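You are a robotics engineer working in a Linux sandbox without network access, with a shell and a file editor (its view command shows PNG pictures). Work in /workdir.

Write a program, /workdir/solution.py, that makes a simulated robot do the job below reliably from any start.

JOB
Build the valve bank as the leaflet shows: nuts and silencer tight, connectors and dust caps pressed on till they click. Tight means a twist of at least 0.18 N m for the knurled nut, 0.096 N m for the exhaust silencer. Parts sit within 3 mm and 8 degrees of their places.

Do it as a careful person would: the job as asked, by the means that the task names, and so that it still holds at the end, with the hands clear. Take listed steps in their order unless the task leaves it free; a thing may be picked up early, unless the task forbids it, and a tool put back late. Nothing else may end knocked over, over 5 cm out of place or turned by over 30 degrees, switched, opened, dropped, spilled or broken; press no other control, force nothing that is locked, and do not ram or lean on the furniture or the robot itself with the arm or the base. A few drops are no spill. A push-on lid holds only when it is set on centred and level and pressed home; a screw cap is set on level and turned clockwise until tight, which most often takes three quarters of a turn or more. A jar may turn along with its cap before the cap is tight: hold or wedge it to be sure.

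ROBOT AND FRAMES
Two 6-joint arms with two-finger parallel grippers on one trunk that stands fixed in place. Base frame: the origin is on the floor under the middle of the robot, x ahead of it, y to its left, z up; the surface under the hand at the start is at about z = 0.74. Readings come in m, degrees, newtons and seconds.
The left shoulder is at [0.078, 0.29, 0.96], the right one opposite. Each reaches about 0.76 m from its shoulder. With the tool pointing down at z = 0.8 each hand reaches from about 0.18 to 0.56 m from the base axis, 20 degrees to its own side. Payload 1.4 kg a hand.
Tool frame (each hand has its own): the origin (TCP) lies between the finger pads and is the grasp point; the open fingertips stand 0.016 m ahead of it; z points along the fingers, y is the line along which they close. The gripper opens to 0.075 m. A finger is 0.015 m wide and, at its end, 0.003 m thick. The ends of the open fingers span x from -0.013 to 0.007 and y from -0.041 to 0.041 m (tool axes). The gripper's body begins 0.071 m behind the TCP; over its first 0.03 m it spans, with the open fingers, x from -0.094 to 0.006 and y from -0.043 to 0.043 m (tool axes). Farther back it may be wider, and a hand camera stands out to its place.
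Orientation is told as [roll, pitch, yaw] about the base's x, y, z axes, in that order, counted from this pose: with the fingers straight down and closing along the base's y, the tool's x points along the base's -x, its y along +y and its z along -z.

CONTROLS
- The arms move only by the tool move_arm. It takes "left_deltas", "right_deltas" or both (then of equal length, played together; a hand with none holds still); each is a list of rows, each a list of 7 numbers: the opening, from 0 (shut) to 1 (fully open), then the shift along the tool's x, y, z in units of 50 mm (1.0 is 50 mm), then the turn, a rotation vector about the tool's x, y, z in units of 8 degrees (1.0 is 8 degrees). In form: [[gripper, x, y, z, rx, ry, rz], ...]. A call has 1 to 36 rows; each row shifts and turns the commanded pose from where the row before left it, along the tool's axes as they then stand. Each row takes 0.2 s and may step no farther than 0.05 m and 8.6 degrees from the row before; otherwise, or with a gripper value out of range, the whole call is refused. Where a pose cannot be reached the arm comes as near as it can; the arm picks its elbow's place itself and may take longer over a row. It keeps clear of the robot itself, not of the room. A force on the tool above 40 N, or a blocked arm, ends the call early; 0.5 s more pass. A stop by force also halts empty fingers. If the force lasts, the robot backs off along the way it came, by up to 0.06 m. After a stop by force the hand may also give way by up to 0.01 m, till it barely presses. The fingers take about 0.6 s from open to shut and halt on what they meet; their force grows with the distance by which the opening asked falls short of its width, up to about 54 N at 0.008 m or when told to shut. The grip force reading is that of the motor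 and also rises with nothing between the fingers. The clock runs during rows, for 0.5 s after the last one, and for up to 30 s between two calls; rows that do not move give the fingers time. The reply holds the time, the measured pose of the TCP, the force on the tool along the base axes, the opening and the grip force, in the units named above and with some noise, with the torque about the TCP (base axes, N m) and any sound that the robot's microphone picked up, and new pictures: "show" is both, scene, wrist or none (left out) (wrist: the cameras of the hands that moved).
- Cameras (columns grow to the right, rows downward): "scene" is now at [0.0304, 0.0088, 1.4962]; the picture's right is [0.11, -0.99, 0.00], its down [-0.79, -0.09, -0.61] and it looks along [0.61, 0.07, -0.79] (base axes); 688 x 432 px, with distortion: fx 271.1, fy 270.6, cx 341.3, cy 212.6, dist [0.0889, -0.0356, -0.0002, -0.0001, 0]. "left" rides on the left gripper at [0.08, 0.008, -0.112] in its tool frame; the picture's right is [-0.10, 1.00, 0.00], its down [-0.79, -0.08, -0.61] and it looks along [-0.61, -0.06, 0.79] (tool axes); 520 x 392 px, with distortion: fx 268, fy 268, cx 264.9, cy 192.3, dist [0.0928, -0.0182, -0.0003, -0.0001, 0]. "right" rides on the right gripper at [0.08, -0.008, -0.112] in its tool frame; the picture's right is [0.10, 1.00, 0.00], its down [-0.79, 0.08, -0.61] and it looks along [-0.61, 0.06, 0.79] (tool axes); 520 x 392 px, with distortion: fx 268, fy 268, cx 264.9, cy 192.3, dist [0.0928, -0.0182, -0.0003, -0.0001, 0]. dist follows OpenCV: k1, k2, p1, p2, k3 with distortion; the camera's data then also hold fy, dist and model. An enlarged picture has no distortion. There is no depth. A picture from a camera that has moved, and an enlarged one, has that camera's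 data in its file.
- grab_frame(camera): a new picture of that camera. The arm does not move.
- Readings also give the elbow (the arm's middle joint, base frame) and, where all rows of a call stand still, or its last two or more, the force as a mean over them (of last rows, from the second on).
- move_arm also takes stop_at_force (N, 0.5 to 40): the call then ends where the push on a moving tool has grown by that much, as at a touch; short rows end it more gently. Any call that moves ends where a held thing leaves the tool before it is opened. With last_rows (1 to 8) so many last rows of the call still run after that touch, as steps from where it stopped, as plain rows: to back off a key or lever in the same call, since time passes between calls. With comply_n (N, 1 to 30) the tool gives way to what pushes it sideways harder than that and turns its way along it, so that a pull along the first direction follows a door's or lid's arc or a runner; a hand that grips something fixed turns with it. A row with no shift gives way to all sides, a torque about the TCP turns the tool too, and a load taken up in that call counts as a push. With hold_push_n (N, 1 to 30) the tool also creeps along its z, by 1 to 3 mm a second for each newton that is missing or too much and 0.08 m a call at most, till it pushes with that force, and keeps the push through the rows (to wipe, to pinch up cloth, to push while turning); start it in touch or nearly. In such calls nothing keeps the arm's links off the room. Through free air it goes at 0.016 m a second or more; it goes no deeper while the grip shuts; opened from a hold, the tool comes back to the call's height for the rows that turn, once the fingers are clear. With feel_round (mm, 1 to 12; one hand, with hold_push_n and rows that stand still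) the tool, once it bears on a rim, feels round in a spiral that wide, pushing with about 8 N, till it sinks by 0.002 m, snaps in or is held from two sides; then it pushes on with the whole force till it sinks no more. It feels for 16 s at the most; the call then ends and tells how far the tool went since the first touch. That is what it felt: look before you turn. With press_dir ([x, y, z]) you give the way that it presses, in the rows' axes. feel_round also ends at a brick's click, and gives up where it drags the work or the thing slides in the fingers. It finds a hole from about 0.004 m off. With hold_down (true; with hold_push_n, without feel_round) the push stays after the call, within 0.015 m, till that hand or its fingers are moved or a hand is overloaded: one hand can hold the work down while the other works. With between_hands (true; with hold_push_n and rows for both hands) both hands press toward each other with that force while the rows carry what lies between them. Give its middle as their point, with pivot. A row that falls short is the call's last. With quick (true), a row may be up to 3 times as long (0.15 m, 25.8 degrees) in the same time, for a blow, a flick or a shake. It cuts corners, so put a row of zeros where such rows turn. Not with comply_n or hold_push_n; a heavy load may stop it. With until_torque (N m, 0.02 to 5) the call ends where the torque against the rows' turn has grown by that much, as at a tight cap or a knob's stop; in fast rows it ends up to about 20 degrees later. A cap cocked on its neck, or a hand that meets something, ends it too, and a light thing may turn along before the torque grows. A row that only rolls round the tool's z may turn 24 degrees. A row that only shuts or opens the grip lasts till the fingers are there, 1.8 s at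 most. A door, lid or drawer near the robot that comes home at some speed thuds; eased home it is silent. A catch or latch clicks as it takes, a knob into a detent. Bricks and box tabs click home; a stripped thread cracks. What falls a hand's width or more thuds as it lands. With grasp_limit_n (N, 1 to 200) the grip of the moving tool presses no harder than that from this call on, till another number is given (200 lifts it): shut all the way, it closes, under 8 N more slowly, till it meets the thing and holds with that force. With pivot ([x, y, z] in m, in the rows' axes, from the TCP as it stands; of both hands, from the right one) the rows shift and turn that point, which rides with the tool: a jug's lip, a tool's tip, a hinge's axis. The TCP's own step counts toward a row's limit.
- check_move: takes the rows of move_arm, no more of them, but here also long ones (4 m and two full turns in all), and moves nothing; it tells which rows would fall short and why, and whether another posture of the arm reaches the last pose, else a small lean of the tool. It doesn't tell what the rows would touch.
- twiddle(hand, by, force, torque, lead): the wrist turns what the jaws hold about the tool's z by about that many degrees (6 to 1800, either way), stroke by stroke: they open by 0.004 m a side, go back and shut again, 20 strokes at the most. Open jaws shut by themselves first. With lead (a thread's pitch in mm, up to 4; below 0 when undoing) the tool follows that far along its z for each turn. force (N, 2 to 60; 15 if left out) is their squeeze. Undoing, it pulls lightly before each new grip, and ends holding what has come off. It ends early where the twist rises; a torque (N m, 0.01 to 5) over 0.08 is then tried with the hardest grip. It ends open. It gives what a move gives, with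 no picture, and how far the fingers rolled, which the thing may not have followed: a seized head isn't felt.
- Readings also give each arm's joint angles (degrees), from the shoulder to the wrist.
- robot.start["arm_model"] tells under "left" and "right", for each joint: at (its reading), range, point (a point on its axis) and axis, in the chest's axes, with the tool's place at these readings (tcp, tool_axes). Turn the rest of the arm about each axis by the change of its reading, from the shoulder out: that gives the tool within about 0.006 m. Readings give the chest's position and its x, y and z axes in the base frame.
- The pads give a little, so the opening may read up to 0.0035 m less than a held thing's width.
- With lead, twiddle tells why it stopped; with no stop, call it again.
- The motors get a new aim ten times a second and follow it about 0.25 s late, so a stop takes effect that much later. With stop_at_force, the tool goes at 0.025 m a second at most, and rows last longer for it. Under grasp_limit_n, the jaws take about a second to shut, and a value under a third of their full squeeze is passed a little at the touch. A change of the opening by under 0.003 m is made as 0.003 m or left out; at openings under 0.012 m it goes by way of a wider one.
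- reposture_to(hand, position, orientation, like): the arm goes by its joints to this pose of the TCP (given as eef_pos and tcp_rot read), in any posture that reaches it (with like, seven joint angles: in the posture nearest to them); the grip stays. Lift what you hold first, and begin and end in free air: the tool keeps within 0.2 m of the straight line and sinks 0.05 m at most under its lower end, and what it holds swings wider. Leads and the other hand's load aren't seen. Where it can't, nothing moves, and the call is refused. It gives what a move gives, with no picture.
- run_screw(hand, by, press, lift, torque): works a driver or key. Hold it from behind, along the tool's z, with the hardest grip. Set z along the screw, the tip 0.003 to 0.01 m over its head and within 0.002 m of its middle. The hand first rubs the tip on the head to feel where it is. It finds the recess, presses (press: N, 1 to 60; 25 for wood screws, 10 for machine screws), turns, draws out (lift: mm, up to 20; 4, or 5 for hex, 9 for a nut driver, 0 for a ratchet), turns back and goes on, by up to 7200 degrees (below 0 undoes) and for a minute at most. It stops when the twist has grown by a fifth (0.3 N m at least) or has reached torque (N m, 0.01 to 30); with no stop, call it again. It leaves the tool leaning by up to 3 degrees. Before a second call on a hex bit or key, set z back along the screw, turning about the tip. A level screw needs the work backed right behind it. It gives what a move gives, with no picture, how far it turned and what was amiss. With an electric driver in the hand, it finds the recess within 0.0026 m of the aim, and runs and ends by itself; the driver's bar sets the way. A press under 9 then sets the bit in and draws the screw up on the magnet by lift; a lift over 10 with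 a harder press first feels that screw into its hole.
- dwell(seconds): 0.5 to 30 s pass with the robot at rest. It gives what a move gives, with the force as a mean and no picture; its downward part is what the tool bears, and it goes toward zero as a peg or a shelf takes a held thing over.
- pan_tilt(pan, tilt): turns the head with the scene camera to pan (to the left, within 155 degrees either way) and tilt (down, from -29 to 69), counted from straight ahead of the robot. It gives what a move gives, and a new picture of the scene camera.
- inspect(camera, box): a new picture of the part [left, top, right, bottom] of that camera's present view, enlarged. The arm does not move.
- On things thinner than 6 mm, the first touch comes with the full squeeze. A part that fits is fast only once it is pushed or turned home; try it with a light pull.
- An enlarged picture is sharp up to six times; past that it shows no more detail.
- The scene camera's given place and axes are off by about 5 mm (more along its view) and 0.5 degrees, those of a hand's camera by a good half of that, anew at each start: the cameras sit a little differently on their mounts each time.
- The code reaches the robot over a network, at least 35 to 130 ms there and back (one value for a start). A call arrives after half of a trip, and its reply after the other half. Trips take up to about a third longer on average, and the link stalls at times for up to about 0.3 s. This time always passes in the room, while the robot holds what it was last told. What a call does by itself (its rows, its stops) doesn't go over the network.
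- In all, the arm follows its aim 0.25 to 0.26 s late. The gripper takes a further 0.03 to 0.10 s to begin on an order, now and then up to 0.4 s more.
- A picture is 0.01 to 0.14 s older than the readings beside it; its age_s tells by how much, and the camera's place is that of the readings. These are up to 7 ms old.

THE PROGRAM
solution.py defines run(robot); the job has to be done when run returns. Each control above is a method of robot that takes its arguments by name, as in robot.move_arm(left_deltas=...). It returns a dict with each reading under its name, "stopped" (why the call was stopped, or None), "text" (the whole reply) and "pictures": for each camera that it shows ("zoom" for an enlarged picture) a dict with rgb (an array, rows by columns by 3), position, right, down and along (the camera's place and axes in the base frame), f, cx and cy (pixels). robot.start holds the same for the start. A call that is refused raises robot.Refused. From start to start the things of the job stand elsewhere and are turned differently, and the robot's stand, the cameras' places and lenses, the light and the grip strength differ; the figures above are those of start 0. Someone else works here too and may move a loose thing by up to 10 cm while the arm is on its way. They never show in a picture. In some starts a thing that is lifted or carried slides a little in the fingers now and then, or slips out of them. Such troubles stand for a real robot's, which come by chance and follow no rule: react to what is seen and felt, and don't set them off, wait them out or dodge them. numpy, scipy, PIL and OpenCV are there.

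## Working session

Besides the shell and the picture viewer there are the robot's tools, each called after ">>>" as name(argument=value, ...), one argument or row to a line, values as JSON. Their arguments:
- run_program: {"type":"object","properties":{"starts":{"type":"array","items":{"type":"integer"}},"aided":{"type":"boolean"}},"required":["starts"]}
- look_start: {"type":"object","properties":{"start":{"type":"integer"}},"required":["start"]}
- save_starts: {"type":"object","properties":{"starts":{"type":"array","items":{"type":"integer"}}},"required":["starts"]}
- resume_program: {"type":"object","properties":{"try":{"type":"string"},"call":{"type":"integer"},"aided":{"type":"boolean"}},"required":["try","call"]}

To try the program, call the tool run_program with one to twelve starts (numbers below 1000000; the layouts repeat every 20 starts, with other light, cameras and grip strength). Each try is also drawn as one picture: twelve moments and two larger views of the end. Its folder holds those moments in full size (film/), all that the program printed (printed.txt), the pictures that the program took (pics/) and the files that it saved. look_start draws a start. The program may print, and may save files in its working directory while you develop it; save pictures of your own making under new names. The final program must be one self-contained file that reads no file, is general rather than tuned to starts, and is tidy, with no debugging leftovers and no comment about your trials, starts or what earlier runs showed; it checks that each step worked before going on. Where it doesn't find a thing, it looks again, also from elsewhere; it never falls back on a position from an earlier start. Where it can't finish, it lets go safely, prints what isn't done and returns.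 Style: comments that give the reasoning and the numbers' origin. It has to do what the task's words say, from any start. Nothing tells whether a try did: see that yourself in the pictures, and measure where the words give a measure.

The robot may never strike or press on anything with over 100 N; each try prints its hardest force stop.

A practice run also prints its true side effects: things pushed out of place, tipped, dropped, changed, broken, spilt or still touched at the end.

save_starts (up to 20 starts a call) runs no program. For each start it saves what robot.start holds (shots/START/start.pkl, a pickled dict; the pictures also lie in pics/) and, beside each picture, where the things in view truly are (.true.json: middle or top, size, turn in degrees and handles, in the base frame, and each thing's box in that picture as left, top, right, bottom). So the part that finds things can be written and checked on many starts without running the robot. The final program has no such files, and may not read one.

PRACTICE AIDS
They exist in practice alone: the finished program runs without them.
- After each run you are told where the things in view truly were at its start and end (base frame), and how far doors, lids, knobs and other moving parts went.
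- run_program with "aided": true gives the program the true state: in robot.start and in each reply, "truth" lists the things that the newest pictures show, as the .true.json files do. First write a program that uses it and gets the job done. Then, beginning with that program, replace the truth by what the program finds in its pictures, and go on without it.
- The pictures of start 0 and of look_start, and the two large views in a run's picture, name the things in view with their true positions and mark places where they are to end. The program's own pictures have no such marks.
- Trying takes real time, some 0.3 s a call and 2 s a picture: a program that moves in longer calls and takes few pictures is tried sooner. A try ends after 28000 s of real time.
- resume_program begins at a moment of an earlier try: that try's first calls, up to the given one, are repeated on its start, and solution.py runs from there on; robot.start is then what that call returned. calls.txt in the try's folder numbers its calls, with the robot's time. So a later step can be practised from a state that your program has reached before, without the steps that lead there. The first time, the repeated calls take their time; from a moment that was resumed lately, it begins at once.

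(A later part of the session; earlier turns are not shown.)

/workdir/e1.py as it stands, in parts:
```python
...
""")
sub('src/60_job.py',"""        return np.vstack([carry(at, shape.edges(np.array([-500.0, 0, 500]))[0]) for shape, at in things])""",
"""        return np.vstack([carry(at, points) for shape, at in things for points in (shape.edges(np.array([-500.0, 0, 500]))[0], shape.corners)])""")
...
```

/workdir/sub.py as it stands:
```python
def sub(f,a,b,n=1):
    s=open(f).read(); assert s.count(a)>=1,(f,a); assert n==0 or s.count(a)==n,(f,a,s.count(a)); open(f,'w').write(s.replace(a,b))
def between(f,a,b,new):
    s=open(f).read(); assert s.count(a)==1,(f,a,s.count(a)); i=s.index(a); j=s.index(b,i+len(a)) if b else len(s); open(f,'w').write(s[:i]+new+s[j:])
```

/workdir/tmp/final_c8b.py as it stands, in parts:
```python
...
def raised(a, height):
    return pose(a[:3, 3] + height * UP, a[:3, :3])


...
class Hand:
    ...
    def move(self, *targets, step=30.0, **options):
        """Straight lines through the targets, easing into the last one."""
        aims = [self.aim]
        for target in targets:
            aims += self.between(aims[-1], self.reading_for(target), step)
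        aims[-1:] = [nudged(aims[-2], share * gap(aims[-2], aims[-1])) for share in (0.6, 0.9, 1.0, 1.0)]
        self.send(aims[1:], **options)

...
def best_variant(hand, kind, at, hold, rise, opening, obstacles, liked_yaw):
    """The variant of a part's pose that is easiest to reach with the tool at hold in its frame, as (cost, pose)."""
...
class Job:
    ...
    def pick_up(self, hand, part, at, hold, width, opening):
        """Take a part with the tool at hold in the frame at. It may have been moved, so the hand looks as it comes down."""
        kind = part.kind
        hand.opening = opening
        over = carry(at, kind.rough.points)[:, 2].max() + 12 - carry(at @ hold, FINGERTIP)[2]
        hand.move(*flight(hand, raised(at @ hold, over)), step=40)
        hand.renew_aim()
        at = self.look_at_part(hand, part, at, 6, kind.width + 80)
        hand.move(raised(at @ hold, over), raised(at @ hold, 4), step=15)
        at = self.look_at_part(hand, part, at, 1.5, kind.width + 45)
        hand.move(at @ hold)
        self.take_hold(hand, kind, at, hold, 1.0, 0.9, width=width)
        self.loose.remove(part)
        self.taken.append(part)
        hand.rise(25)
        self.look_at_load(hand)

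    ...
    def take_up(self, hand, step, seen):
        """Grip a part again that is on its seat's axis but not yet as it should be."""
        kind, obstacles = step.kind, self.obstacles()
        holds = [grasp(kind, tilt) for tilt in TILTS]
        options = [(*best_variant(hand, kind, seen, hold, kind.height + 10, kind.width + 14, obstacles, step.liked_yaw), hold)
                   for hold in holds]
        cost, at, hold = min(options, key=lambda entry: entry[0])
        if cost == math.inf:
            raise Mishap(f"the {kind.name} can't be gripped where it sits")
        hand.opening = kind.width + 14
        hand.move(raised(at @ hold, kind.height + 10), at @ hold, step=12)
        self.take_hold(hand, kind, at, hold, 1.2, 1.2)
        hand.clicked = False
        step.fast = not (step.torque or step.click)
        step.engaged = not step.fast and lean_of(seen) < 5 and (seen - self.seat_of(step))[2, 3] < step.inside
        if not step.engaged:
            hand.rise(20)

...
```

```bash
cd /workdir; python3 - <<'E'
from sub import *
sub('src/60_job.py','''        options = [(*best_variant(hand, kind, seen, hold, kind.height + 10, kind.width + 14, obstacles, step.liked_yaw), hold)
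                   for hold in holds]
''','''        rise, opening = kind.height + 10, kind.width + 14
        options = [(*best_variant(hand, kind, seen, hold, rise, opening, obstacles, step.liked_yaw), hold) for hold in holds]
''')
sub('src/60_job.py','''        hand.opening = kind.width + 14
        hand.move(raised(at @ hold, kind.height + 10), at @ hold, step=12)
''','''        hand.opening = opening
        hand.move(raised(at @ hold, rise), at @ hold, step=12)
''')
E
python3 build.py; cp solution.py tmp/final_c8b.py; awk 'length>125' solution.py | wc -l; md5sum solution.py
```

```text
0
7d27db61e37690d4051a56071866b93d  solution.py
```

>>> run_program(
  starts=[147,148,149,150,151,152,153,154,155,156,157,158],
)

```text
start 147: the program ran to its end; ended at 2159 s after 1487 calls; force stops 0; side effects: none; picture: runs/032_start147/film.png
truly, at the start (base frame, m): steel spacer middle [0.401, 0.324, 0.752], turned -77.0 degrees; seal ring middle [0.46, 0.337, 0.752], turned -77.0 degrees; solenoid coil middle [0.549, 0.358, 0.77], turned -77.0 degrees; steel spacer middle [0.417, 0.254, 0.752], turned -77.0 degrees; seal ring middle [0.476, 0.267, 0.752], turned -77.0 degrees; solenoid coil middle [0.565, 0.288, 0.77], turned -77.0 degrees; steel spacer middle [0.434, 0.183, 0.752], turned -77.0 degrees; seal ring middle [0.492, 0.197, 0.752], turned -77.0 degrees; solenoid coil middle [0.582, 0.218, 0.77], turned -77.0 degrees; knurled nut middle [0.476, -0.308, 0.754], turned -66.0 degrees; dust cap middle [0.421, -0.332, 0.755], turned -66.0 degrees; knurled nut middle [0.505, -0.374, 0.754], turned -66.0 degrees; valve connector middle [0.566, -0.347, 0.763], turned -66.0 degrees; dust cap middle [0.45, -0.398, 0.755], turned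 -66.0 degrees; knurled nut middle [0.534, -0.44, 0.754], turned -66.0 degrees; valve connector middle [0.595, -0.413, 0.763], turned -66.0 degrees
truly, at the end (base frame, m): steel spacer middle [0.495, 0.062, 0.782], turned -118.0 degrees; seal ring middle [0.495, 0.062, 0.833], turned -102.0 degrees; solenoid coil middle [0.512, 0.062, 0.809], turned -90.0 degrees; steel spacer middle [0.495, -0.01, 0.782], turned -126.0 degrees; seal ring middle [0.495, -0.01, 0.833], turned -78.0 degrees; solenoid coil middle [0.512, -0.01, 0.809], turned -89.0 degrees; steel spacer middle [0.495, -0.082, 0.782], turned -71.0 degrees; seal ring middle [0.495, -0.082, 0.833], turned -69.0 degrees; solenoid coil middle [0.512, -0.081, 0.809], turned -89.0 degrees; knurled nut middle [0.495, 0.062, 0.843], turned -28.0 degrees; valve connector middle [0.538, 0.062, 0.832], turned -90.0 degrees; dust cap middle [0.458, 0.062, 0.79], turned -66.0 degrees; knurled nut middle [0.495, -0.01, 0.843], turned -16.0 degrees; valve connector middle [0.538, -0.009, 0.832], turned -89.0 degrees; dust cap middle [0.458, -0.01, 0.79], turned -57.0 degrees; knurled nut middle [0.495, -0.082, 0.843], turned -8.0 degrees
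Tightened (N m): silencer 0.37, left nut 0.38, middle nut 0.39, right nut 0.48
The valve bank is built.

start 148: the program ran to its end; ended at 2239 s after 1491 calls; force stops 0; side effects: none; picture: runs/032_start148/film.png
truly, at the start (base frame, m): steel spacer middle [0.32, 0.319, 0.752], turned -71.0 degrees; seal ring middle [0.377, 0.338, 0.752], turned -71.0 degrees; solenoid coil middle [0.464, 0.367, 0.77], turned -71.0 degrees; steel spacer middle [0.343, 0.251, 0.752], turned -71.0 degrees; seal ring middle [0.4, 0.27, 0.752], turned -71.0 degrees; solenoid coil middle [0.487, 0.299, 0.77], turned -71.0 degrees; steel spacer middle [0.366, 0.183, 0.752], turned -71.0 degrees; seal ring middle [0.423, 0.202, 0.752], turned -71.0 degrees; solenoid coil middle [0.51, 0.231, 0.77], turned -71.0 degrees; knurled nut middle [0.454, -0.286, 0.754], turned -115.0 degrees; valve connector middle [0.514, -0.315, 0.763], turned -115.0 degrees; dust cap middle [0.399, -0.26, 0.755], turned -115.0 degrees; knurled nut middle [0.423, -0.351, 0.754], turned -115.0 degrees; valve connector middle [0.483, -0.38, 0.763], turned -115.0 degrees; dust cap middle [0.369, -0.325, 0.755], turned -115.0 degrees; knurled nut middle [0.392, -0.416, 0.754], turned -115.0 degrees
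truly, at the end (base frame, m): steel spacer middle [0.495, -0.083, 0.782], turned -171.0 degrees; seal ring middle [0.495, 0.062, 0.833], turned -83.0 degrees; solenoid coil middle [0.512, 0.062, 0.809], turned -90.0 degrees; steel spacer middle [0.495, 0.062, 0.782], turned -129.0 degrees; seal ring middle [0.495, -0.01, 0.833], turned -101.0 degrees; solenoid coil middle [0.511, -0.01, 0.809], turned -90.0 degrees; steel spacer middle [0.495, -0.01, 0.782], turned -114.0 degrees; seal ring middle [0.495, -0.082, 0.833], turned -54.0 degrees; solenoid coil middle [0.512, -0.081, 0.809], turned -89.0 degrees; knurled nut middle [0.495, -0.082, 0.843], turned -76.0 degrees; valve connector middle [0.538, -0.009, 0.832], turned -89.0 degrees; dust cap middle [0.458, -0.082, 0.79], turned -125.0 degrees; knurled nut middle [0.495, -0.01, 0.843], turned -66.0 degrees; valve connector middle [0.538, 0.062, 0.832], turned -90.0 degrees; dust cap middle [0.458, 0.062, 0.79], turned -116.0 degrees; knurled nut middle [0.495, 0.062, 0.843], turned -62.0 degrees
left connector: the connector is not where it was
Tightened (N m): silencer 0.50, left nut 0.42, middle nut 0.36, right nut 0.42
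The valve bank is built.

start 149: the program ran to its end; ended at 2162 s after 1535 calls; force stops 0; side effects: none; picture: runs/032_start149/film.png
truly, at the start (base frame, m): steel spacer middle [0.323, 0.287, 0.752], turned -60.0 degrees; seal ring middle [0.374, 0.317, 0.752], turned -60.0 degrees; solenoid coil middle [0.454, 0.363, 0.77], turned -60.0 degrees; steel spacer middle [0.359, 0.225, 0.752], turned -60.0 degrees; seal ring middle [0.411, 0.255, 0.752], turned -60.0 degrees; solenoid coil middle [0.49, 0.301, 0.77], turned -60.0 degrees; steel spacer middle [0.395, 0.162, 0.752], turned -60.0 degrees; seal ring middle [0.447, 0.192, 0.752], turned -60.0 degrees; solenoid coil middle [0.526, 0.239, 0.77], turned -60.0 degrees; knurled nut middle [0.466, -0.251, 0.754], turned -105.0 degrees; valve connector middle [0.53, -0.268, 0.763], turned -105.0 degrees; dust cap middle [0.408, -0.235, 0.755], turned -105.0 degrees; knurled nut middle [0.447, -0.32, 0.754], turned -105.0 degrees; valve connector middle [0.511, -0.338, 0.763], turned -105.0 degrees; dust cap middle [0.389, -0.305, 0.755], turned -105.0 degrees; knurled nut middle [0.428, -0.39, 0.754], turned -105.0 degrees
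truly, at the end (base frame, m): steel spacer middle [0.495, 0.062, 0.782], turned -21.0 degrees; seal ring middle [0.495, 0.062, 0.833], turned -78.0 degrees; solenoid coil middle [0.512, 0.061, 0.809], turned -94.0 degrees; steel spacer middle [0.495, -0.01, 0.782], turned -109.0 degrees; seal ring middle [0.495, -0.01, 0.833], turned -52.0 degrees; solenoid coil middle [0.512, -0.01, 0.809], turned -89.0 degrees; steel spacer middle [0.495, -0.082, 0.782], turned -101.0 degrees; seal ring middle [0.495, -0.082, 0.833], turned -42.0 degrees; solenoid coil middle [0.511, -0.081, 0.809], turned -89.0 degrees; knurled nut middle [0.495, -0.082, 0.843], turned -74.0 degrees; valve connector middle [0.538, -0.081, 0.832], turned -89.0 degrees; dust cap middle [0.458, -0.01, 0.79], turned -115.0 degrees; knurled nut middle [0.495, -0.01, 0.843], turned -67.0 degrees; valve connector middle [0.538, -0.009, 0.832], turned -89.0 degrees; dust cap middle [0.458, -0.082, 0.79], turned -99.0 degrees; knurled nut middle [0.495, 0.062, 0.843], turned -68.0 degrees
middle dust cap: the dust cap is not where it was
Tightened (N m): silencer 0.41, left nut 0.35, middle nut 0.36, right nut 0.37
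The valve bank is built.

start 150: the program ran to its end; ended at 2236 s after 1498 calls; force stops 0; side effects: none; picture: runs/032_start150/film.png
truly, at the start (base frame, m): steel spacer middle [0.414, 0.329, 0.752], turned -64.0 degrees; seal ring middle [0.468, 0.356, 0.752], turned -64.0 degrees; solenoid coil middle [0.55, 0.396, 0.77], turned -64.0 degrees; steel spacer middle [0.445, 0.265, 0.752], turned -64.0 degrees; seal ring middle [0.499, 0.291, 0.752], turned -64.0 degrees; solenoid coil middle [0.582, 0.331, 0.77], turned -64.0 degrees; steel spacer middle [0.477, 0.2, 0.752], turned -64.0 degrees; seal ring middle [0.531, 0.226, 0.752], turned -64.0 degrees; solenoid coil middle [0.613, 0.267, 0.77], turned -64.0 degrees; knurled nut middle [0.535, -0.288, 0.754], turned -83.0 degrees; valve connector middle [0.601, -0.28, 0.763], turned -83.0 degrees; dust cap middle [0.475, -0.295, 0.755], turned -83.0 degrees; knurled nut middle [0.543, -0.359, 0.754], turned -83.0 degrees; valve connector middle [0.609, -0.351, 0.763], turned -83.0 degrees; dust cap middle [0.484, -0.366, 0.755], turned -83.0 degrees; knurled nut middle [0.552, -0.431, 0.754], turned -83.0 degrees
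truly, at the end (base frame, m): steel spacer middle [0.495, 0.062, 0.782], turned -127.0 degrees; solenoid coil middle [0.512, 0.062, 0.809], turned -89.0 degrees; steel spacer middle [0.495, -0.01, 0.782], turned -116.0 degrees; seal ring middle [0.495, -0.01, 0.833], turned -69.0 degrees; solenoid coil middle [0.512, -0.01, 0.809], turned -88.0 degrees; steel spacer middle [0.495, -0.082, 0.782], turned -71.0 degrees; seal ring middle [0.495, -0.082, 0.833], turned -65.0 degrees; solenoid coil middle [0.512, -0.082, 0.809], turned -89.0 degrees; knurled nut middle [0.495, 0.062, 0.843], turned -41.0 degrees; valve connector middle [0.539, 0.062, 0.832], turned -89.0 degrees; dust cap middle [0.458, 0.062, 0.79], turned -82.0 degrees; knurled nut middle [0.495, -0.01, 0.843], turned -36.0 degrees; valve connector middle [0.538, -0.009, 0.832], turned -88.0 degrees; dust cap middle [0.458, -0.01, 0.79], turned -73.0 degrees; knurled nut middle [0.495, -0.082, 0.843], turned -33.0 degrees; valve connector middle [0.538, -0.081, 0.832], turned -89.0 degrees
right spacer: stopped in row 6 (left hand): the held thing left the tool; the commanded pose is now the measured one
Tightened (N m): silencer 0.27, left nut 0.35, middle nut 0.39, right nut 0.41
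The valve bank is built.

start 151: the program ran to its end; ended at 2172 s after 1462 calls; force stops 0; side effects: none; picture: runs/032_start151/film.png
truly, at the start (base frame, m): steel spacer middle [0.417, 0.33, 0.752], turned -81.0 degrees; seal ring middle [0.477, 0.34, 0.752], turned -81.0 degrees; solenoid coil middle [0.567, 0.355, 0.77], turned -81.0 degrees; steel spacer middle [0.429, 0.259, 0.752], turned -81.0 degrees; seal ring middle [0.488, 0.269, 0.752], turned -81.0 degrees; solenoid coil middle [0.579, 0.284, 0.77], turned -81.0 degrees; steel spacer middle [0.441, 0.188, 0.752], turned -81.0 degrees; seal ring middle [0.5, 0.198, 0.752], turned -81.0 degrees; solenoid coil middle [0.591, 0.213, 0.77], turned -81.0 degrees; knurled nut middle [0.492, -0.299, 0.754], turned -87.0 degrees; valve connector middle [0.558, -0.295, 0.763], turned -87.0 degrees; dust cap middle [0.432, -0.303, 0.755], turned -87.0 degrees; knurled nut middle [0.496, -0.371, 0.754], turned -87.0 degrees; valve connector middle [0.562, -0.367, 0.763], turned -87.0 degrees; dust cap middle [0.436, -0.375, 0.755], turned -87.0 degrees; knurled nut middle [0.5, -0.443, 0.754], turned -87.0 degrees
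truly, at the end (base frame, m): steel spacer middle [0.495, 0.062, 0.782], turned -140.0 degrees; solenoid coil middle [0.512, 0.062, 0.809], turned -90.0 degrees; steel spacer middle [0.495, -0.01, 0.782], turned -148.0 degrees; seal ring middle [0.495, -0.01, 0.833], turned -77.0 degrees; solenoid coil middle [0.511, -0.01, 0.809], turned -91.0 degrees; steel spacer middle [0.495, -0.082, 0.782], turned -69.0 degrees; seal ring middle [0.495, -0.082, 0.833], turned -80.0 degrees; solenoid coil middle [0.512, -0.082, 0.809], turned -90.0 degrees; knurled nut middle [0.495, 0.062, 0.843], turned -49.0 degrees; valve connector middle [0.538, 0.062, 0.832], turned -90.0 degrees; dust cap middle [0.458, 0.062, 0.79], turned -87.0 degrees; knurled nut middle [0.495, -0.01, 0.843], turned -39.0 degrees; valve connector middle [0.538, -0.011, 0.832], turned -91.0 degrees; dust cap middle [0.458, -0.01, 0.79], turned -76.0 degrees; knurled nut middle [0.495, -0.082, 0.843], turned -29.0 degrees; valve connector middle [0.538, -0.082, 0.832], turned -90.0 degrees
Tightened (N m): silencer 0.41, left nut 0.37, middle nut 0.41, right nut 0.39
The valve bank is built.

start 152: the program ran to its end; ended at 2218 s after 1506 calls; force stops 0; side effects: none; picture: runs/032_start152/film.png
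truly, at the start (base frame, m): steel spacer middle [0.436, 0.374, 0.752], turned -93.0 degrees; seal ring middle [0.496, 0.37, 0.752], turned -93.0 degrees; solenoid coil middle [0.588, 0.365, 0.77], turned -93.0 degrees; steel spacer middle [0.432, 0.302, 0.752], turned -93.0 degrees; seal ring middle [0.492, 0.299, 0.752], turned -93.0 degrees; solenoid coil middle [0.584, 0.293, 0.77], turned -93.0 degrees; steel spacer middle [0.428, 0.23, 0.752], turned -93.0 degrees; seal ring middle [0.488, 0.227, 0.752], turned -93.0 degrees; solenoid coil middle [0.58, 0.221, 0.77], turned -93.0 degrees; knurled nut middle [0.465, -0.346, 0.754], turned -57.0 degrees; valve connector middle [0.521, -0.309, 0.763], turned -57.0 degrees; dust cap middle [0.415, -0.378, 0.755], turned -57.0 degrees; knurled nut middle [0.505, -0.406, 0.754], turned -57.0 degrees; valve connector middle [0.56, -0.37, 0.763], turned -57.0 degrees; dust cap middle [0.454, -0.439, 0.755], turned -57.0 degrees; knurled nut middle [0.544, -0.466, 0.754], turned -57.0 degrees
truly, at the end (base frame, m): steel spacer middle [0.495, -0.082, 0.782], turned -112.0 degrees; seal ring middle [0.495, -0.082, 0.833], turned -112.0 degrees; solenoid coil middle [0.512, 0.062, 0.809], turned -90.0 degrees; steel spacer middle [0.495, 0.062, 0.782], turned -152.0 degrees; seal ring middle [0.495, -0.01, 0.833], turned -101.0 degrees; solenoid coil middle [0.512, -0.01, 0.809], turned -90.0 degrees; steel spacer middle [0.495, -0.011, 0.782], turned -146.0 degrees; seal ring middle [0.495, 0.062, 0.833], turned -87.0 degrees; solenoid coil middle [0.512, -0.081, 0.809], turned -89.0 degrees; knurled nut middle [0.495, 0.062, 0.843], turned -10.0 degrees; valve connector middle [0.538, 0.062, 0.832], turned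 -89.0 degrees; dust cap middle [0.458, 0.062, 0.79], turned -47.0 degrees; knurled nut middle [0.495, -0.082, 0.843], turned -68.0 degrees; valve connector middle [0.539, -0.01, 0.832], turned -90.0 degrees; dust cap middle [0.458, -0.01, 0.79], turned -34.0 degrees; knurled nut middle [0.495, -0.01, 0.843], turned 2.0 degrees
right dust cap: the dust cap is not where it was
middle nut: stopped in row 13 (right hand): the held thing left the tool; the commanded pose is now the measured one
right nut: the nut is not where it was
Tightened (N m): silencer 0.46, left nut 0.40, middle nut 0.36, right nut 0.38
The valve bank is built.

start 153: the program ran to its end; ended at 2157 s after 1442 calls; force stops 0; side effects: none; picture: runs/032_start153/film.png
truly, at the start (base frame, m): steel spacer middle [0.37, 0.368, 0.752], turned -94.0 degrees; seal ring middle [0.43, 0.363, 0.752], turned -94.0 degrees; solenoid coil middle [0.522, 0.357, 0.77], turned -94.0 degrees; steel spacer middle [0.365, 0.296, 0.752], turned -94.0 degrees; seal ring middle [0.425, 0.292, 0.752], turned -94.0 degrees; solenoid coil middle [0.516, 0.285, 0.77], turned -94.0 degrees; steel spacer middle [0.359, 0.224, 0.752], turned -94.0 degrees; seal ring middle [0.419, 0.22, 0.752], turned -94.0 degrees; solenoid coil middle [0.511, 0.213, 0.77], turned -94.0 degrees; knurled nut middle [0.53, -0.279, 0.754], turned -111.0 degrees; valve connector middle [0.592, -0.303, 0.763], turned -111.0 degrees; dust cap middle [0.474, -0.258, 0.755], turned -111.0 degrees; knurled nut middle [0.504, -0.347, 0.754], turned -111.0 degrees; valve connector middle [0.566, -0.37, 0.763], turned -111.0 degrees; dust cap middle [0.448, -0.325, 0.755], turned -111.0 degrees; knurled nut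 middle [0.479, -0.414, 0.754], turned -111.0 degrees
truly, at the end (base frame, m): steel spacer middle [0.495, -0.082, 0.782], turned -171.0 degrees; seal ring middle [0.495, 0.062, 0.833], turned -107.0 degrees; solenoid coil middle [0.512, 0.062, 0.809], turned -90.0 degrees; steel spacer middle [0.495, 0.062, 0.782], turned -153.0 degrees; seal ring middle [0.495, -0.01, 0.833], turned -95.0 degrees; solenoid coil middle [0.512, -0.009, 0.809], turned -89.0 degrees; steel spacer middle [0.495, -0.01, 0.782], turned -144.0 degrees; seal ring middle [0.495, -0.082, 0.833], turned -85.0 degrees; solenoid coil middle [0.511, -0.081, 0.809], turned -89.0 degrees; knurled nut middle [0.495, -0.082, 0.843], turned -71.0 degrees; valve connector middle [0.538, -0.081, 0.832], turned -89.0 degrees; dust cap middle [0.458, -0.01, 0.79], turned -119.0 degrees; knurled nut middle [0.495, -0.01, 0.843], turned -62.0 degrees; valve connector middle [0.538, -0.009, 0.832], turned -89.0 degrees; dust cap middle [0.458, -0.082, 0.79], turned -104.0 degrees; knurled nut middle [0.495, 0.062, 0.843], turned -73.0 degrees
middle dust cap: the dust cap is not where it was
Tightened (N m): silencer 0.33, left nut 0.38, middle nut 0.37, right nut 0.37
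The valve bank is built.

start 154: the program ran to its end; ended at 2224 s after 1522 calls; force stops 0; side effects: none; picture: runs/032_start154/film.png
truly, at the start (base frame, m): steel spacer middle [0.384, 0.351, 0.752], turned -96.0 degrees; seal ring middle [0.444, 0.345, 0.752], turned -96.0 degrees; solenoid coil middle [0.535, 0.335, 0.77], turned -96.0 degrees; steel spacer middle [0.376, 0.28, 0.752], turned -96.0 degrees; seal ring middle [0.436, 0.273, 0.752], turned -96.0 degrees; solenoid coil middle [0.527, 0.263, 0.77], turned -96.0 degrees; steel spacer middle [0.368, 0.208, 0.752], turned -96.0 degrees; seal ring middle [0.428, 0.202, 0.752], turned -96.0 degrees; solenoid coil middle [0.52, 0.191, 0.77], turned -96.0 degrees; knurled nut middle [0.432, -0.286, 0.754], turned -79.0 degrees; valve connector middle [0.497, -0.273, 0.763], turned -79.0 degrees; dust cap middle [0.373, -0.298, 0.755], turned -79.0 degrees; knurled nut middle [0.447, -0.357, 0.754], turned -79.0 degrees; valve connector middle [0.512, -0.343, 0.763], turned -79.0 degrees; dust cap middle [0.388, -0.368, 0.755], turned -79.0 degrees; knurled nut middle [0.461, -0.427, 0.754], turned -79.0 degrees
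truly, at the end (base frame, m): steel spacer middle [0.495, -0.082, 0.782], turned -172.0 degrees; seal ring middle [0.495, -0.082, 0.833], turned -110.0 degrees; solenoid coil middle [0.512, 0.063, 0.809], turned -88.0 degrees; steel spacer middle [0.495, -0.01, 0.782], turned -146.0 degrees; seal ring middle [0.495, -0.01, 0.833], turned -89.0 degrees; solenoid coil middle [0.512, -0.01, 0.809], turned -89.0 degrees; steel spacer middle [0.495, 0.062, 0.782], turned -126.0 degrees; seal ring middle [0.495, 0.062, 0.833], turned -67.0 degrees; solenoid coil middle [0.512, -0.082, 0.809], turned -89.0 degrees; knurled nut middle [0.495, 0.062, 0.843], turned -41.0 degrees; valve connector middle [0.538, 0.064, 0.832], turned -88.0 degrees; dust cap middle [0.458, 0.062, 0.79], turned -77.0 degrees; knurled nut middle [0.495, -0.01, 0.843], turned -29.0 degrees; valve connector middle [0.538, -0.01, 0.832], turned -89.0 degrees; dust cap middle [0.458, -0.01, 0.79], turned -69.0 degrees; knurled nut middle [0.495, -0.082, 0.843], turned -10.0 degrees
middle spacer: stopped in row 6 (left hand): the held thing left the tool; the commanded pose is now the measured one
left coil: the black coil lies askew in the fingers
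middle coil: the blue coil is not where it was
Tightened (N m): silencer 0.58, left nut 0.41, middle nut 0.38, right nut 0.37
The valve bank is built.

start 155: the program ran to its end; ended at 2193 s after 1534 calls; force stops 0; side effects: none; picture: runs/032_start155/film.png
truly, at the start (base frame, m): steel spacer middle [0.348, 0.382, 0.752], turned -83.0 degrees; seal ring middle [0.408, 0.389, 0.752], turned -83.0 degrees; solenoid coil middle [0.499, 0.401, 0.77], turned -83.0 degrees; steel spacer middle [0.357, 0.31, 0.752], turned -83.0 degrees; seal ring middle [0.417, 0.318, 0.752], turned -83.0 degrees; solenoid coil middle [0.508, 0.33, 0.77], turned -83.0 degrees; steel spacer middle [0.366, 0.239, 0.752], turned -83.0 degrees; seal ring middle [0.426, 0.246, 0.752], turned -83.0 degrees; solenoid coil middle [0.517, 0.258, 0.77], turned -83.0 degrees; knurled nut middle [0.397, -0.268, 0.754], turned -90.0 degrees; valve connector middle [0.464, -0.268, 0.763], turned -90.0 degrees; dust cap middle [0.337, -0.268, 0.755], turned -90.0 degrees; knurled nut middle [0.398, -0.34, 0.754], turned -90.0 degrees; valve connector middle [0.464, -0.34, 0.763], turned -90.0 degrees; dust cap middle [0.338, -0.34, 0.755], turned -90.0 degrees; knurled nut middle [0.398, -0.412, 0.754], turned -90.0 degrees
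truly, at the end (base frame, m): steel spacer middle [0.495, -0.082, 0.782], turned -149.0 degrees; solenoid coil middle [0.512, 0.062, 0.809], turned -90.0 degrees; steel spacer middle [0.495, -0.01, 0.782], turned -143.0 degrees; seal ring middle [0.495, -0.01, 0.833], turned -80.0 degrees; solenoid coil middle [0.512, -0.009, 0.809], turned -89.0 degrees; steel spacer middle [0.495, 0.062, 0.782], turned -127.0 degrees; seal ring middle [0.495, -0.082, 0.833], turned -77.0 degrees; solenoid coil middle [0.511, -0.081, 0.809], turned -89.0 degrees; knurled nut middle [0.495, -0.01, 0.843], turned -63.0 degrees; valve connector middle [0.538, -0.009, 0.832], turned -89.0 degrees; dust cap middle [0.458, -0.01, 0.79], turned -100.0 degrees; knurled nut middle [0.495, -0.082, 0.843], turned -40.0 degrees; valve connector middle [0.538, 0.063, 0.832], turned -89.0 degrees; dust cap middle [0.458, -0.082, 0.79], turned -79.0 degrees; knurled nut middle [0.495, 0.062, 0.843], turned -37.0 degrees; valve connector middle [0.538, -0.081, 0.832], turned -89.0 degrees
left spacer: stopped in row 5 (left hand): the held thing left the tool; the commanded pose is now the measured one
right spacer: the spacer can't be set on as it lies in the fingers
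Tightened (N m): silencer 0.49, left nut 0.39, middle nut 0.44, right nut 0.42
The valve bank is built.

start 156: the program ran to its end; ended at 2054 s after 1439 calls; force stops 0; side effects: none; picture: runs/032_start156/film.png
truly, at the start (base frame, m): steel spacer middle [0.383, 0.386, 0.752], turned -102.0 degrees; seal ring middle [0.442, 0.373, 0.752], turned -102.0 degrees; solenoid coil middle [0.532, 0.354, 0.77], turned -102.0 degrees; steel spacer middle [0.368, 0.315, 0.752], turned -102.0 degrees; seal ring middle [0.427, 0.303, 0.752], turned -102.0 degrees; solenoid coil middle [0.517, 0.284, 0.77], turned -102.0 degrees; steel spacer middle [0.354, 0.245, 0.752], turned -102.0 degrees; seal ring middle [0.412, 0.232, 0.752], turned -102.0 degrees; solenoid coil middle [0.502, 0.214, 0.77], turned -102.0 degrees; knurled nut middle [0.475, -0.261, 0.754], turned -85.0 degrees; valve connector middle [0.541, -0.255, 0.763], turned -85.0 degrees; dust cap middle [0.415, -0.267, 0.755], turned -85.0 degrees; knurled nut middle [0.481, -0.333, 0.754], turned -85.0 degrees; valve connector middle [0.548, -0.327, 0.763], turned -85.0 degrees; dust cap middle [0.422, -0.338, 0.755], turned -85.0 degrees; knurled nut middle [0.488, -0.405, 0.754], turned -85.0 degrees
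truly, at the end (base frame, m): steel spacer middle [0.495, -0.082, 0.782], turned -173.0 degrees; seal ring middle [0.495, -0.082, 0.833], turned -121.0 degrees; solenoid coil middle [0.512, 0.062, 0.809], turned -91.0 degrees; steel spacer middle [0.495, -0.01, 0.782], turned -173.0 degrees; seal ring middle [0.495, -0.01, 0.833], turned -104.0 degrees; solenoid coil middle [0.512, -0.01, 0.809], turned -89.0 degrees; solenoid coil middle [0.511, -0.081, 0.809], turned -89.0 degrees; knurled nut middle [0.495, 0.062, 0.843], turned -47.0 degrees; valve connector middle [0.538, 0.062, 0.832], turned -90.0 degrees; dust cap middle [0.458, -0.01, 0.79], turned -83.0 degrees; knurled nut middle [0.495, -0.01, 0.843], turned -45.0 degrees; valve connector middle [0.538, -0.01, 0.832], turned -89.0 degrees; dust cap middle [0.458, 0.062, 0.79], turned -74.0 degrees; knurled nut middle [0.495, -0.082, 0.843], turned -37.0 degrees; valve connector middle [0.538, -0.081, 0.832], turned -89.0 degrees; dust cap middle [0.458, -0.082, 0.79], turned -64.0 degrees
Tightened (N m): silencer 0.43, left nut 0.37, middle nut 0.51, right nut 0.43
The valve bank is built.

start 157: the program ran to its end; ended at 2327 s after 1571 calls; force stops 0; side effects: none; picture: runs/032_start157/film.png
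truly, at the start (base frame, m): steel spacer middle [0.313, 0.307, 0.752], turned -61.0 degrees; seal ring middle [0.365, 0.336, 0.752], turned -61.0 degrees; solenoid coil middle [0.446, 0.381, 0.77], turned -61.0 degrees; steel spacer middle [0.348, 0.244, 0.752], turned -61.0 degrees; seal ring middle [0.401, 0.273, 0.752], turned -61.0 degrees; solenoid coil middle [0.481, 0.318, 0.77], turned -61.0 degrees; steel spacer middle [0.383, 0.181, 0.752], turned -61.0 degrees; seal ring middle [0.436, 0.21, 0.752], turned -61.0 degrees; solenoid coil middle [0.516, 0.255, 0.77], turned -61.0 degrees; knurled nut middle [0.436, -0.315, 0.754], turned -89.0 degrees; valve connector middle [0.503, -0.313, 0.763], turned -89.0 degrees; dust cap middle [0.376, -0.316, 0.755], turned -89.0 degrees; knurled nut middle [0.437, -0.387, 0.754], turned -89.0 degrees; valve connector middle [0.504, -0.385, 0.763], turned -89.0 degrees; dust cap middle [0.377, -0.388, 0.755], turned -89.0 degrees; knurled nut middle [0.439, -0.459, 0.754], turned -89.0 degrees
truly, at the end (base frame, m): steel spacer middle [0.495, -0.082, 0.782], turned -82.0 degrees; seal ring middle [0.495, 0.062, 0.833], turned -69.0 degrees; solenoid coil middle [0.512, 0.063, 0.809], turned -89.0 degrees; steel spacer middle [0.495, 0.062, 0.782], turned -112.0 degrees; seal ring middle [0.495, -0.01, 0.833], turned -53.0 degrees; solenoid coil middle [0.512, -0.009, 0.809], turned -89.0 degrees; steel spacer middle [0.495, -0.01, 0.782], turned -101.0 degrees; seal ring middle [0.495, -0.082, 0.833], turned -52.0 degrees; solenoid coil middle [0.512, -0.081, 0.809], turned -89.0 degrees; knurled nut middle [0.495, 0.062, 0.843], turned -52.0 degrees; valve connector middle [0.538, 0.063, 0.832], turned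 -89.0 degrees; dust cap middle [0.458, -0.082, 0.79], turned -80.0 degrees; knurled nut middle [0.495, -0.082, 0.843], turned -40.0 degrees; valve connector middle [0.538, -0.009, 0.832], turned -89.0 degrees; dust cap middle [0.458, -0.01, 0.79], turned -79.0 degrees; knurled nut middle [0.495, -0.01, 0.843], turned -33.0 degrees
middle dust cap: the dust cap is not where it was
Tightened (N m): silencer 0.51, left nut 0.42, middle nut 0.36, right nut 0.35
The valve bank is built.

start 158: the program ran to its end; ended at 2154 s after 1509 calls; force stops 0; side effects: none; picture: runs/032_start158/film.png
truly, at the start (base frame, m): steel spacer middle [0.5, 0.415, 0.752], turned -111.0 degrees; seal ring middle [0.556, 0.394, 0.752], turned -111.0 degrees; solenoid coil middle [0.642, 0.36, 0.77], turned -111.0 degrees; steel spacer middle [0.474, 0.348, 0.752], turned -111.0 degrees; seal ring middle [0.53, 0.326, 0.752], turned -111.0 degrees; solenoid coil middle [0.616, 0.293, 0.77], turned -111.0 degrees; steel spacer middle [0.448, 0.281, 0.752], turned -111.0 degrees; seal ring middle [0.504, 0.259, 0.752], turned -111.0 degrees; solenoid coil middle [0.589, 0.226, 0.77], turned -111.0 degrees; knurled nut middle [0.555, -0.298, 0.754], turned -94.0 degrees; valve connector middle [0.622, -0.303, 0.763], turned -94.0 degrees; dust cap middle [0.495, -0.294, 0.755], turned -94.0 degrees; knurled nut middle [0.55, -0.37, 0.754], turned -94.0 degrees; valve connector middle [0.616, -0.375, 0.763], turned -94.0 degrees; dust cap middle [0.49, -0.366, 0.755], turned -94.0 degrees; knurled nut middle [0.545, -0.442, 0.754], turned -94.0 degrees
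truly, at the end (base frame, m): steel spacer middle [0.495, -0.082, 0.782], turned -108.0 degrees; seal ring middle [0.494, -0.082, 0.833], turned -123.0 degrees; solenoid coil middle [0.512, 0.063, 0.809], turned -88.0 degrees; steel spacer middle [0.495, -0.01, 0.782], turned -172.0 degrees; seal ring middle [0.495, -0.01, 0.833], turned -114.0 degrees; solenoid coil middle [0.512, -0.009, 0.809], turned -89.0 degrees; steel spacer middle [0.495, 0.062, 0.782], turned -173.0 degrees; seal ring middle [0.495, 0.062, 0.833], turned -105.0 degrees; solenoid coil middle [0.511, -0.081, 0.809], turned -89.0 degrees; knurled nut middle [0.495, -0.082, 0.843], turned -70.0 degrees; valve connector middle [0.538, 0.063, 0.832], turned -89.0 degrees; dust cap middle [0.458, -0.082, 0.79], turned -94.0 degrees; knurled nut middle [0.495, 0.062, 0.843], turned -56.0 degrees; valve connector middle [0.538, -0.081, 0.832], turned -90.0 degrees; dust cap middle [0.458, -0.01, 0.79], turned -83.0 degrees; knurled nut middle [0.495, -0.01, 0.843], turned -38.0 degrees
middle nut: stopped in row 4 (right hand): the held thing left the tool; the commanded pose is now the measured one
right nut: stopped in row 5 (right hand): the held thing left the tool; the commanded pose is now the measured one
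Tightened (N m): silencer 0.41, left nut 0.42, middle nut 0.37, right nut 0.42
The valve bank is built.
```

```bash
cd /workdir; python3 - <<'E'
import cv2,numpy as np,glob
a=cv2.imread('start0/pics/000_scene.png');print(a.shape)
b=cv2.imread('runs/032_start149/film.png');print(b.shape,sorted(glob.glob('runs/032_start149/film/*')))
a=cv2.resize(a[90:260,180:520],None,fx=3.5,fy=3.5,interpolation=cv2.INTER_CUBIC)
cv2.imwrite('tmp/a.png',a)
E
```

```text
(432, 688, 3)
(1000, 1280, 3) ['runs/032_start149/film/00_0s.png', 'runs/032_start149/film/01_47s.png', 'runs/032_start149/film/02_123s.png', 'runs/032_start149/film/03_194s.png', 'runs/032_start149/film/04_304s.png', 'runs/032_start149/film/05_575s.png', 'runs/032_start149/film/06_712s.png', 'runs/032_start149/film/07_976s.png', 'runs/032_start149/film/08_1203s.png', 'runs/032_start149/film/09_1485s.png', 'runs/032_start149/film/10_2028s.png', 'runs/032_start149/film/11_2162s.png']
```

View /workdir/tmp/a.png

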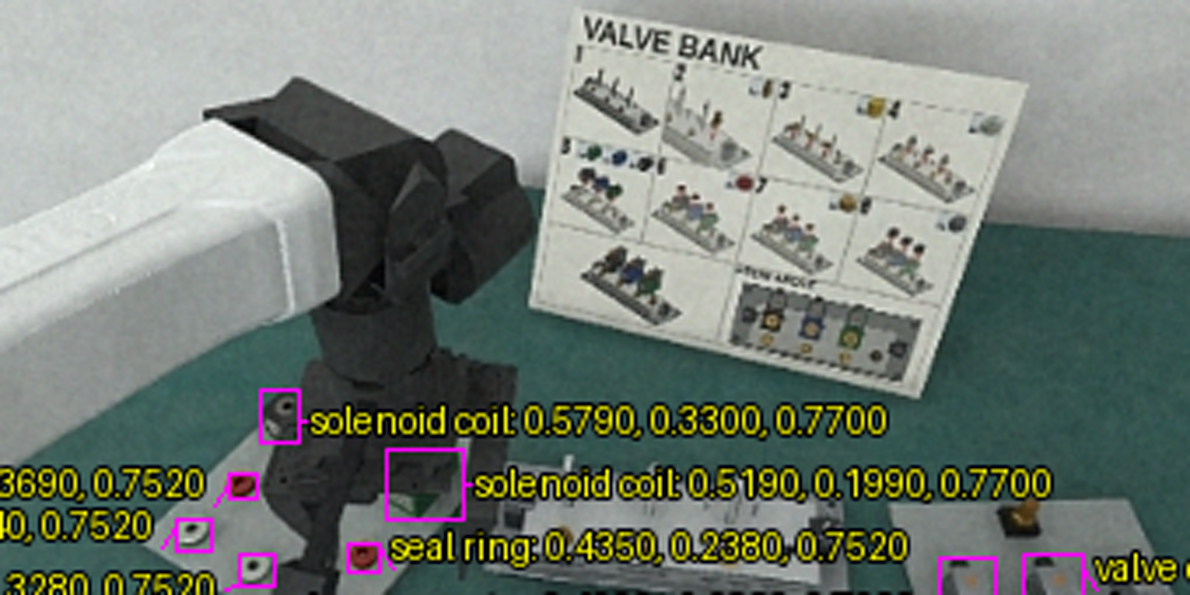

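```bash
cd /workdir; cat dbg.py; grep -E "left_nut|middle_nut " runs/031_start141/cks.txt; sed -n "/==== left nut/,/==== middle nut/p" runs/031_start141/log.txt | tail -34 | cut -c1-110; head -c 700 exp14.py; python3 - <<'E'
import json,glob
f=sorted(glob.glob('shots/0/pics/*scene*.true.json'))[0]
print(open(f).read()[:600])
E
```

```text
# ---- development logging
import pickle as _pk, time as _time, copy as _copy
np.set_printoptions(suppress=True,precision=2,linewidth=200)
_LOG=open('log.txt','w')
def log(*a):
    print(*a,file=_LOG,flush=True)
def g6(v): return np.round(np.asarray(v)*[1,1,1,57.3,57.3,57.3],2)
def extra(r):
    keep=[l for l in r['text'].split('\n') if not any(l.startswith(k) for k in('clock','left_','right_','chest','head pan')) and 'allow a turn' not in l]
    return ' | '.join(keep)
class Tap:
    def __init__(s,robot,n=0):
        s.r=robot;s.n=n;s.start=robot.start;s.Refused=robot.Refused;s.pics=0;s.rec=open('calls.pkl','wb')
    def __getattr__(s,name):
        f=getattr(s.r,name)
        def call(**k):
            s.n+=1;r=f(**k)
            if r.get('pictures'): s.pics+=1
            _pk.dump((s.n,name,k,{a:b for a,b in r.items() if a!='pictures'}),s.rec);s.rec.flush()
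            if name not in('inspect','grab_frame','pan_tilt'):
                e=extra(r)
                if e.strip(' |'): log('   [%d]'%s.n,e[:300])
            return r
        return call
_AIMS=open('aims.pkl','wb')
_send=Hand.send
def _logged(self,aims,*a,**k):
    try: _send(self,aims,*a,**k)
    finally: _pk.dump((self.robot.n,self.side,aims[-1],self.read,self.joints,self.force,self.torque,self.width,self.tool),_AIMS);_AIMS.flush()
Hand.send=_logged
def checkpoint(name,robot,objs):
    class P(_pk.Pickler):
        def persistent_id(s,o):
            if o is robot: return 'robot'
            if isinstance(o,type) and globals().get(o.__name__) is o: return 'cls:'+o.__name__
            if isinstance(o,Kind): return 'kind:'+o.name
            if callable(o) and hasattr(o,'__name__') and globals().get(o.__name__) is o: return 'cls:'+o.__name__
    P(open('ck_%s.pkl'%name,'wb')).dump((robot.n,objs));open('cks.txt','a').write('%s %d\n'%(name,robot.n))
def restore(run,name,robot):
    class U(_pk.Unpickler):
        def persistent_load(s,i): return robot if i=='robot' else [k for k in KINDS+[HOLDER,UNKNOWN] if k.name==i[5:]][0] if i[:5]=='kind:' else globals()[i[4:]]
    import glob
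    robot.n,objs=U(open(glob.glob('/workdir/runs/%s*/ck_%s.pkl'%(run,name))[0],'rb')).load()
    return objs
left_nut_in 791
left_nut 1055
middle_nut 1258
     10 [-2.17 -1.12 -2.8 ] raw 0.09 twist -0.04 [-2.2 -3.2  0.2] w 24.6 False
     -5 [-0.74 -0.18 -2.77] raw 0.25 twist 0.12 [-1.2 -3.7  1.1] w 24.8 False
     -20 [-1.5   0.88 -3.31] raw 0.15 twist 0.02 [ -7.8 -10.6  -0.7] w 24.6 False
  renew [ 1.13 -0.47 -2.14  0.1   0.04  0.18] [ 0.63 -1.07 -1.64  0.08  0.11  0.14]
  bank p197 True 0.56 926 [ 0.13  0.04  0.61  0.04 -0.04 -0.04]
  fitted p198 left nut 0.79 424 [0.31 0.08 0.14] slide 0.2 lean 0.4 yaw -20.2
  settle [ 1.   -0.35  0.02]
     85 [ 1.58  1.61 -1.89] raw 0.21 twist 0.09 [4.2 1.5 2.4] w 25.2 False
     70 [ 1.8   1.38 -2.12] raw 0.21 twist 0.08 [4.1 1.7 2.3] w 25.2 False
     55 [ 3.66  3.65 -1.8 ] raw 0.36 twist 0.23 [4.4 2.4 1.2] w 24.6 False
  renew [ 0.2  -0.71 -1.61  0.03  0.32  0.45] [ 0.2  -0.71 -1.71  0.03  0.32  0.45]
  bank p199 True 0.6 1125 [-0.69 -0.35  0.25 -0.05 -0.37  0.16]
  fitted p200 left nut 0.82 423 [ 0.07 -0.02  0.1 ] slide -0.1 lean 0.4 yaw 54.8
  settle [-0.21 -0.19 -0.26]
     65 [0.56 1.64 0.22] raw 0.18 twist 0.06 [-3.1 -3.8  0.6] w 24.4 True
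     60 [0.96 1.96 0.73] raw 0.26 twist 0.14 [3.3 1.4 2.8] w 24.2 True
     58 [1.39 1.03 0.6 ] raw 0.32 twist 0.20 [2.7 1.4 1.6] w 24.2 True
     55 [1.28 1.21 0.29] raw 0.39 twist 0.26 [1.5 0.3 1.6] w 24.4 True
     52 [1.85 1.   0.31] raw 0.39 twist 0.27 [1.4 0.9 2.5] w 24.4 True
     50 [1.28 1.62 0.31] raw 0.41 twist 0.28 [3.4 2.1 1.8] w 24.6 True
     48 [1.28 1.16 0.23] raw 0.34 twist 0.21 [3.3 2.  2.2] w 24.8 True
     45 [ 1.14  0.96 -0.41] raw 0.33 twist 0.21 [-1.4 -1.9  0.7] w 24.8 True
     42 [1.15 1.16 0.21] raw 0.39 twist 0.27 [6.3 5.4 3.3] w 24.8 True
     40 [ 1.06  0.64 -0.14] raw 0.28 twist 0.15 [2.4 1.1 2.2] w 24.8 True
     38 [ 0.78  0.68 -0.3 ] raw 0.18 twist 0.05 [0.7 0.6 1.3] w 24.8 True
     32 [ 0.51  0.46 -0.09] raw 0.08 twist -0.05 [-0.9 -0.1  1.2] w 24.4 True
     28 [0.17 0.16 0.42] raw 0.22 twist 0.09 [3.1 1.8 0.8] w 24.2 True
     22 [-0.4  -0.5   0.03] raw 0.34 twist 0.22 [-1.2 -2.1  1.1] w 24.4 True
     20 [-0.79 -1.    0.04] raw 0.42 twist 0.29 [ 0.3 -0.7  0.9] w 24.4 True
     18 [-1.79 -0.86 -0.52] raw 0.48 twist 0.36 [-6.1 -7.1  1.1] w 24.6 True
  bank p201 True 0.56 1225 [-0.03  0.53 -0.12  0.09 -0.13  0.08]
  fitted p202 left nut 0.81 432 [ 0.14 -0.33 -0.11] slide -0.4 lean 0.2 yaw 18.3
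  fitted p203 left coil 0.66 571 [-0.    0.01  0.01] slide -1.3 lean 0.3 yaw -4.3
==== middle nut [1055] 1439.0
def run(robot):
    robot=Tap(robot);job=Job(robot);job.park(*job.hands);hand=job.hands[0];out=[]
    hand.opening=32
    head=Head(robot,10.0,48.0)
    eye=head.camera[:3,3]
    hand.move(pose((380,160,1050),hand_rot(-30,15)))
    for name,view in (('back',(-1,0,0)),('back-tip',(-1,0,1)),('obl',(-1,-1,1))):
      done=False
      for place in ((380,160,1100),(450,100,1150),(500,200,1100),(400,0,1200),(330,250,1000),(550,250,1250)):
        d=unit(eye-np.array(place));v=unit(np.array(view,float))
        R0=Rotation.align_vectors([d],[v])[0].as_matrix()
        for roll in range(0,360,20):
            T=pose(place,turn(d*math.radians(roll))@R0)
            if hand.slack(T)>3 and hand.chain.s{"time_s": 0.0, "things": [{"name": "steel spacer", "centre": [0.441, 0.394, 0.752], "size": [0.028, 0.028, 0.009], "yaw": -115.0, "tilt": 0, "foot_top_z": [0.748, 0.757], "box": [230, 238, 240, 247]}, {"name": "seal ring", "centre": [0.495, 0.369, 0.752], "size": [0.025, 0.025, 0.008], "yaw": -115.0, "tilt": 0, "foot_top_z": [0.748, 0.756], "box": [245, 225, 253, 232]}, {"name": "solenoid coil", "centre": [0.579, 0.33, 0.77], "size": [0.036, 0.07, 0.044], "yaw": -115.0, "tilt": 0, "foot_top_z": [0.748, 0.792], "box": [254, 201, 265, 216]}, {"name": "steel spacer", "centre": [0.411, 0.328, 0.7
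```

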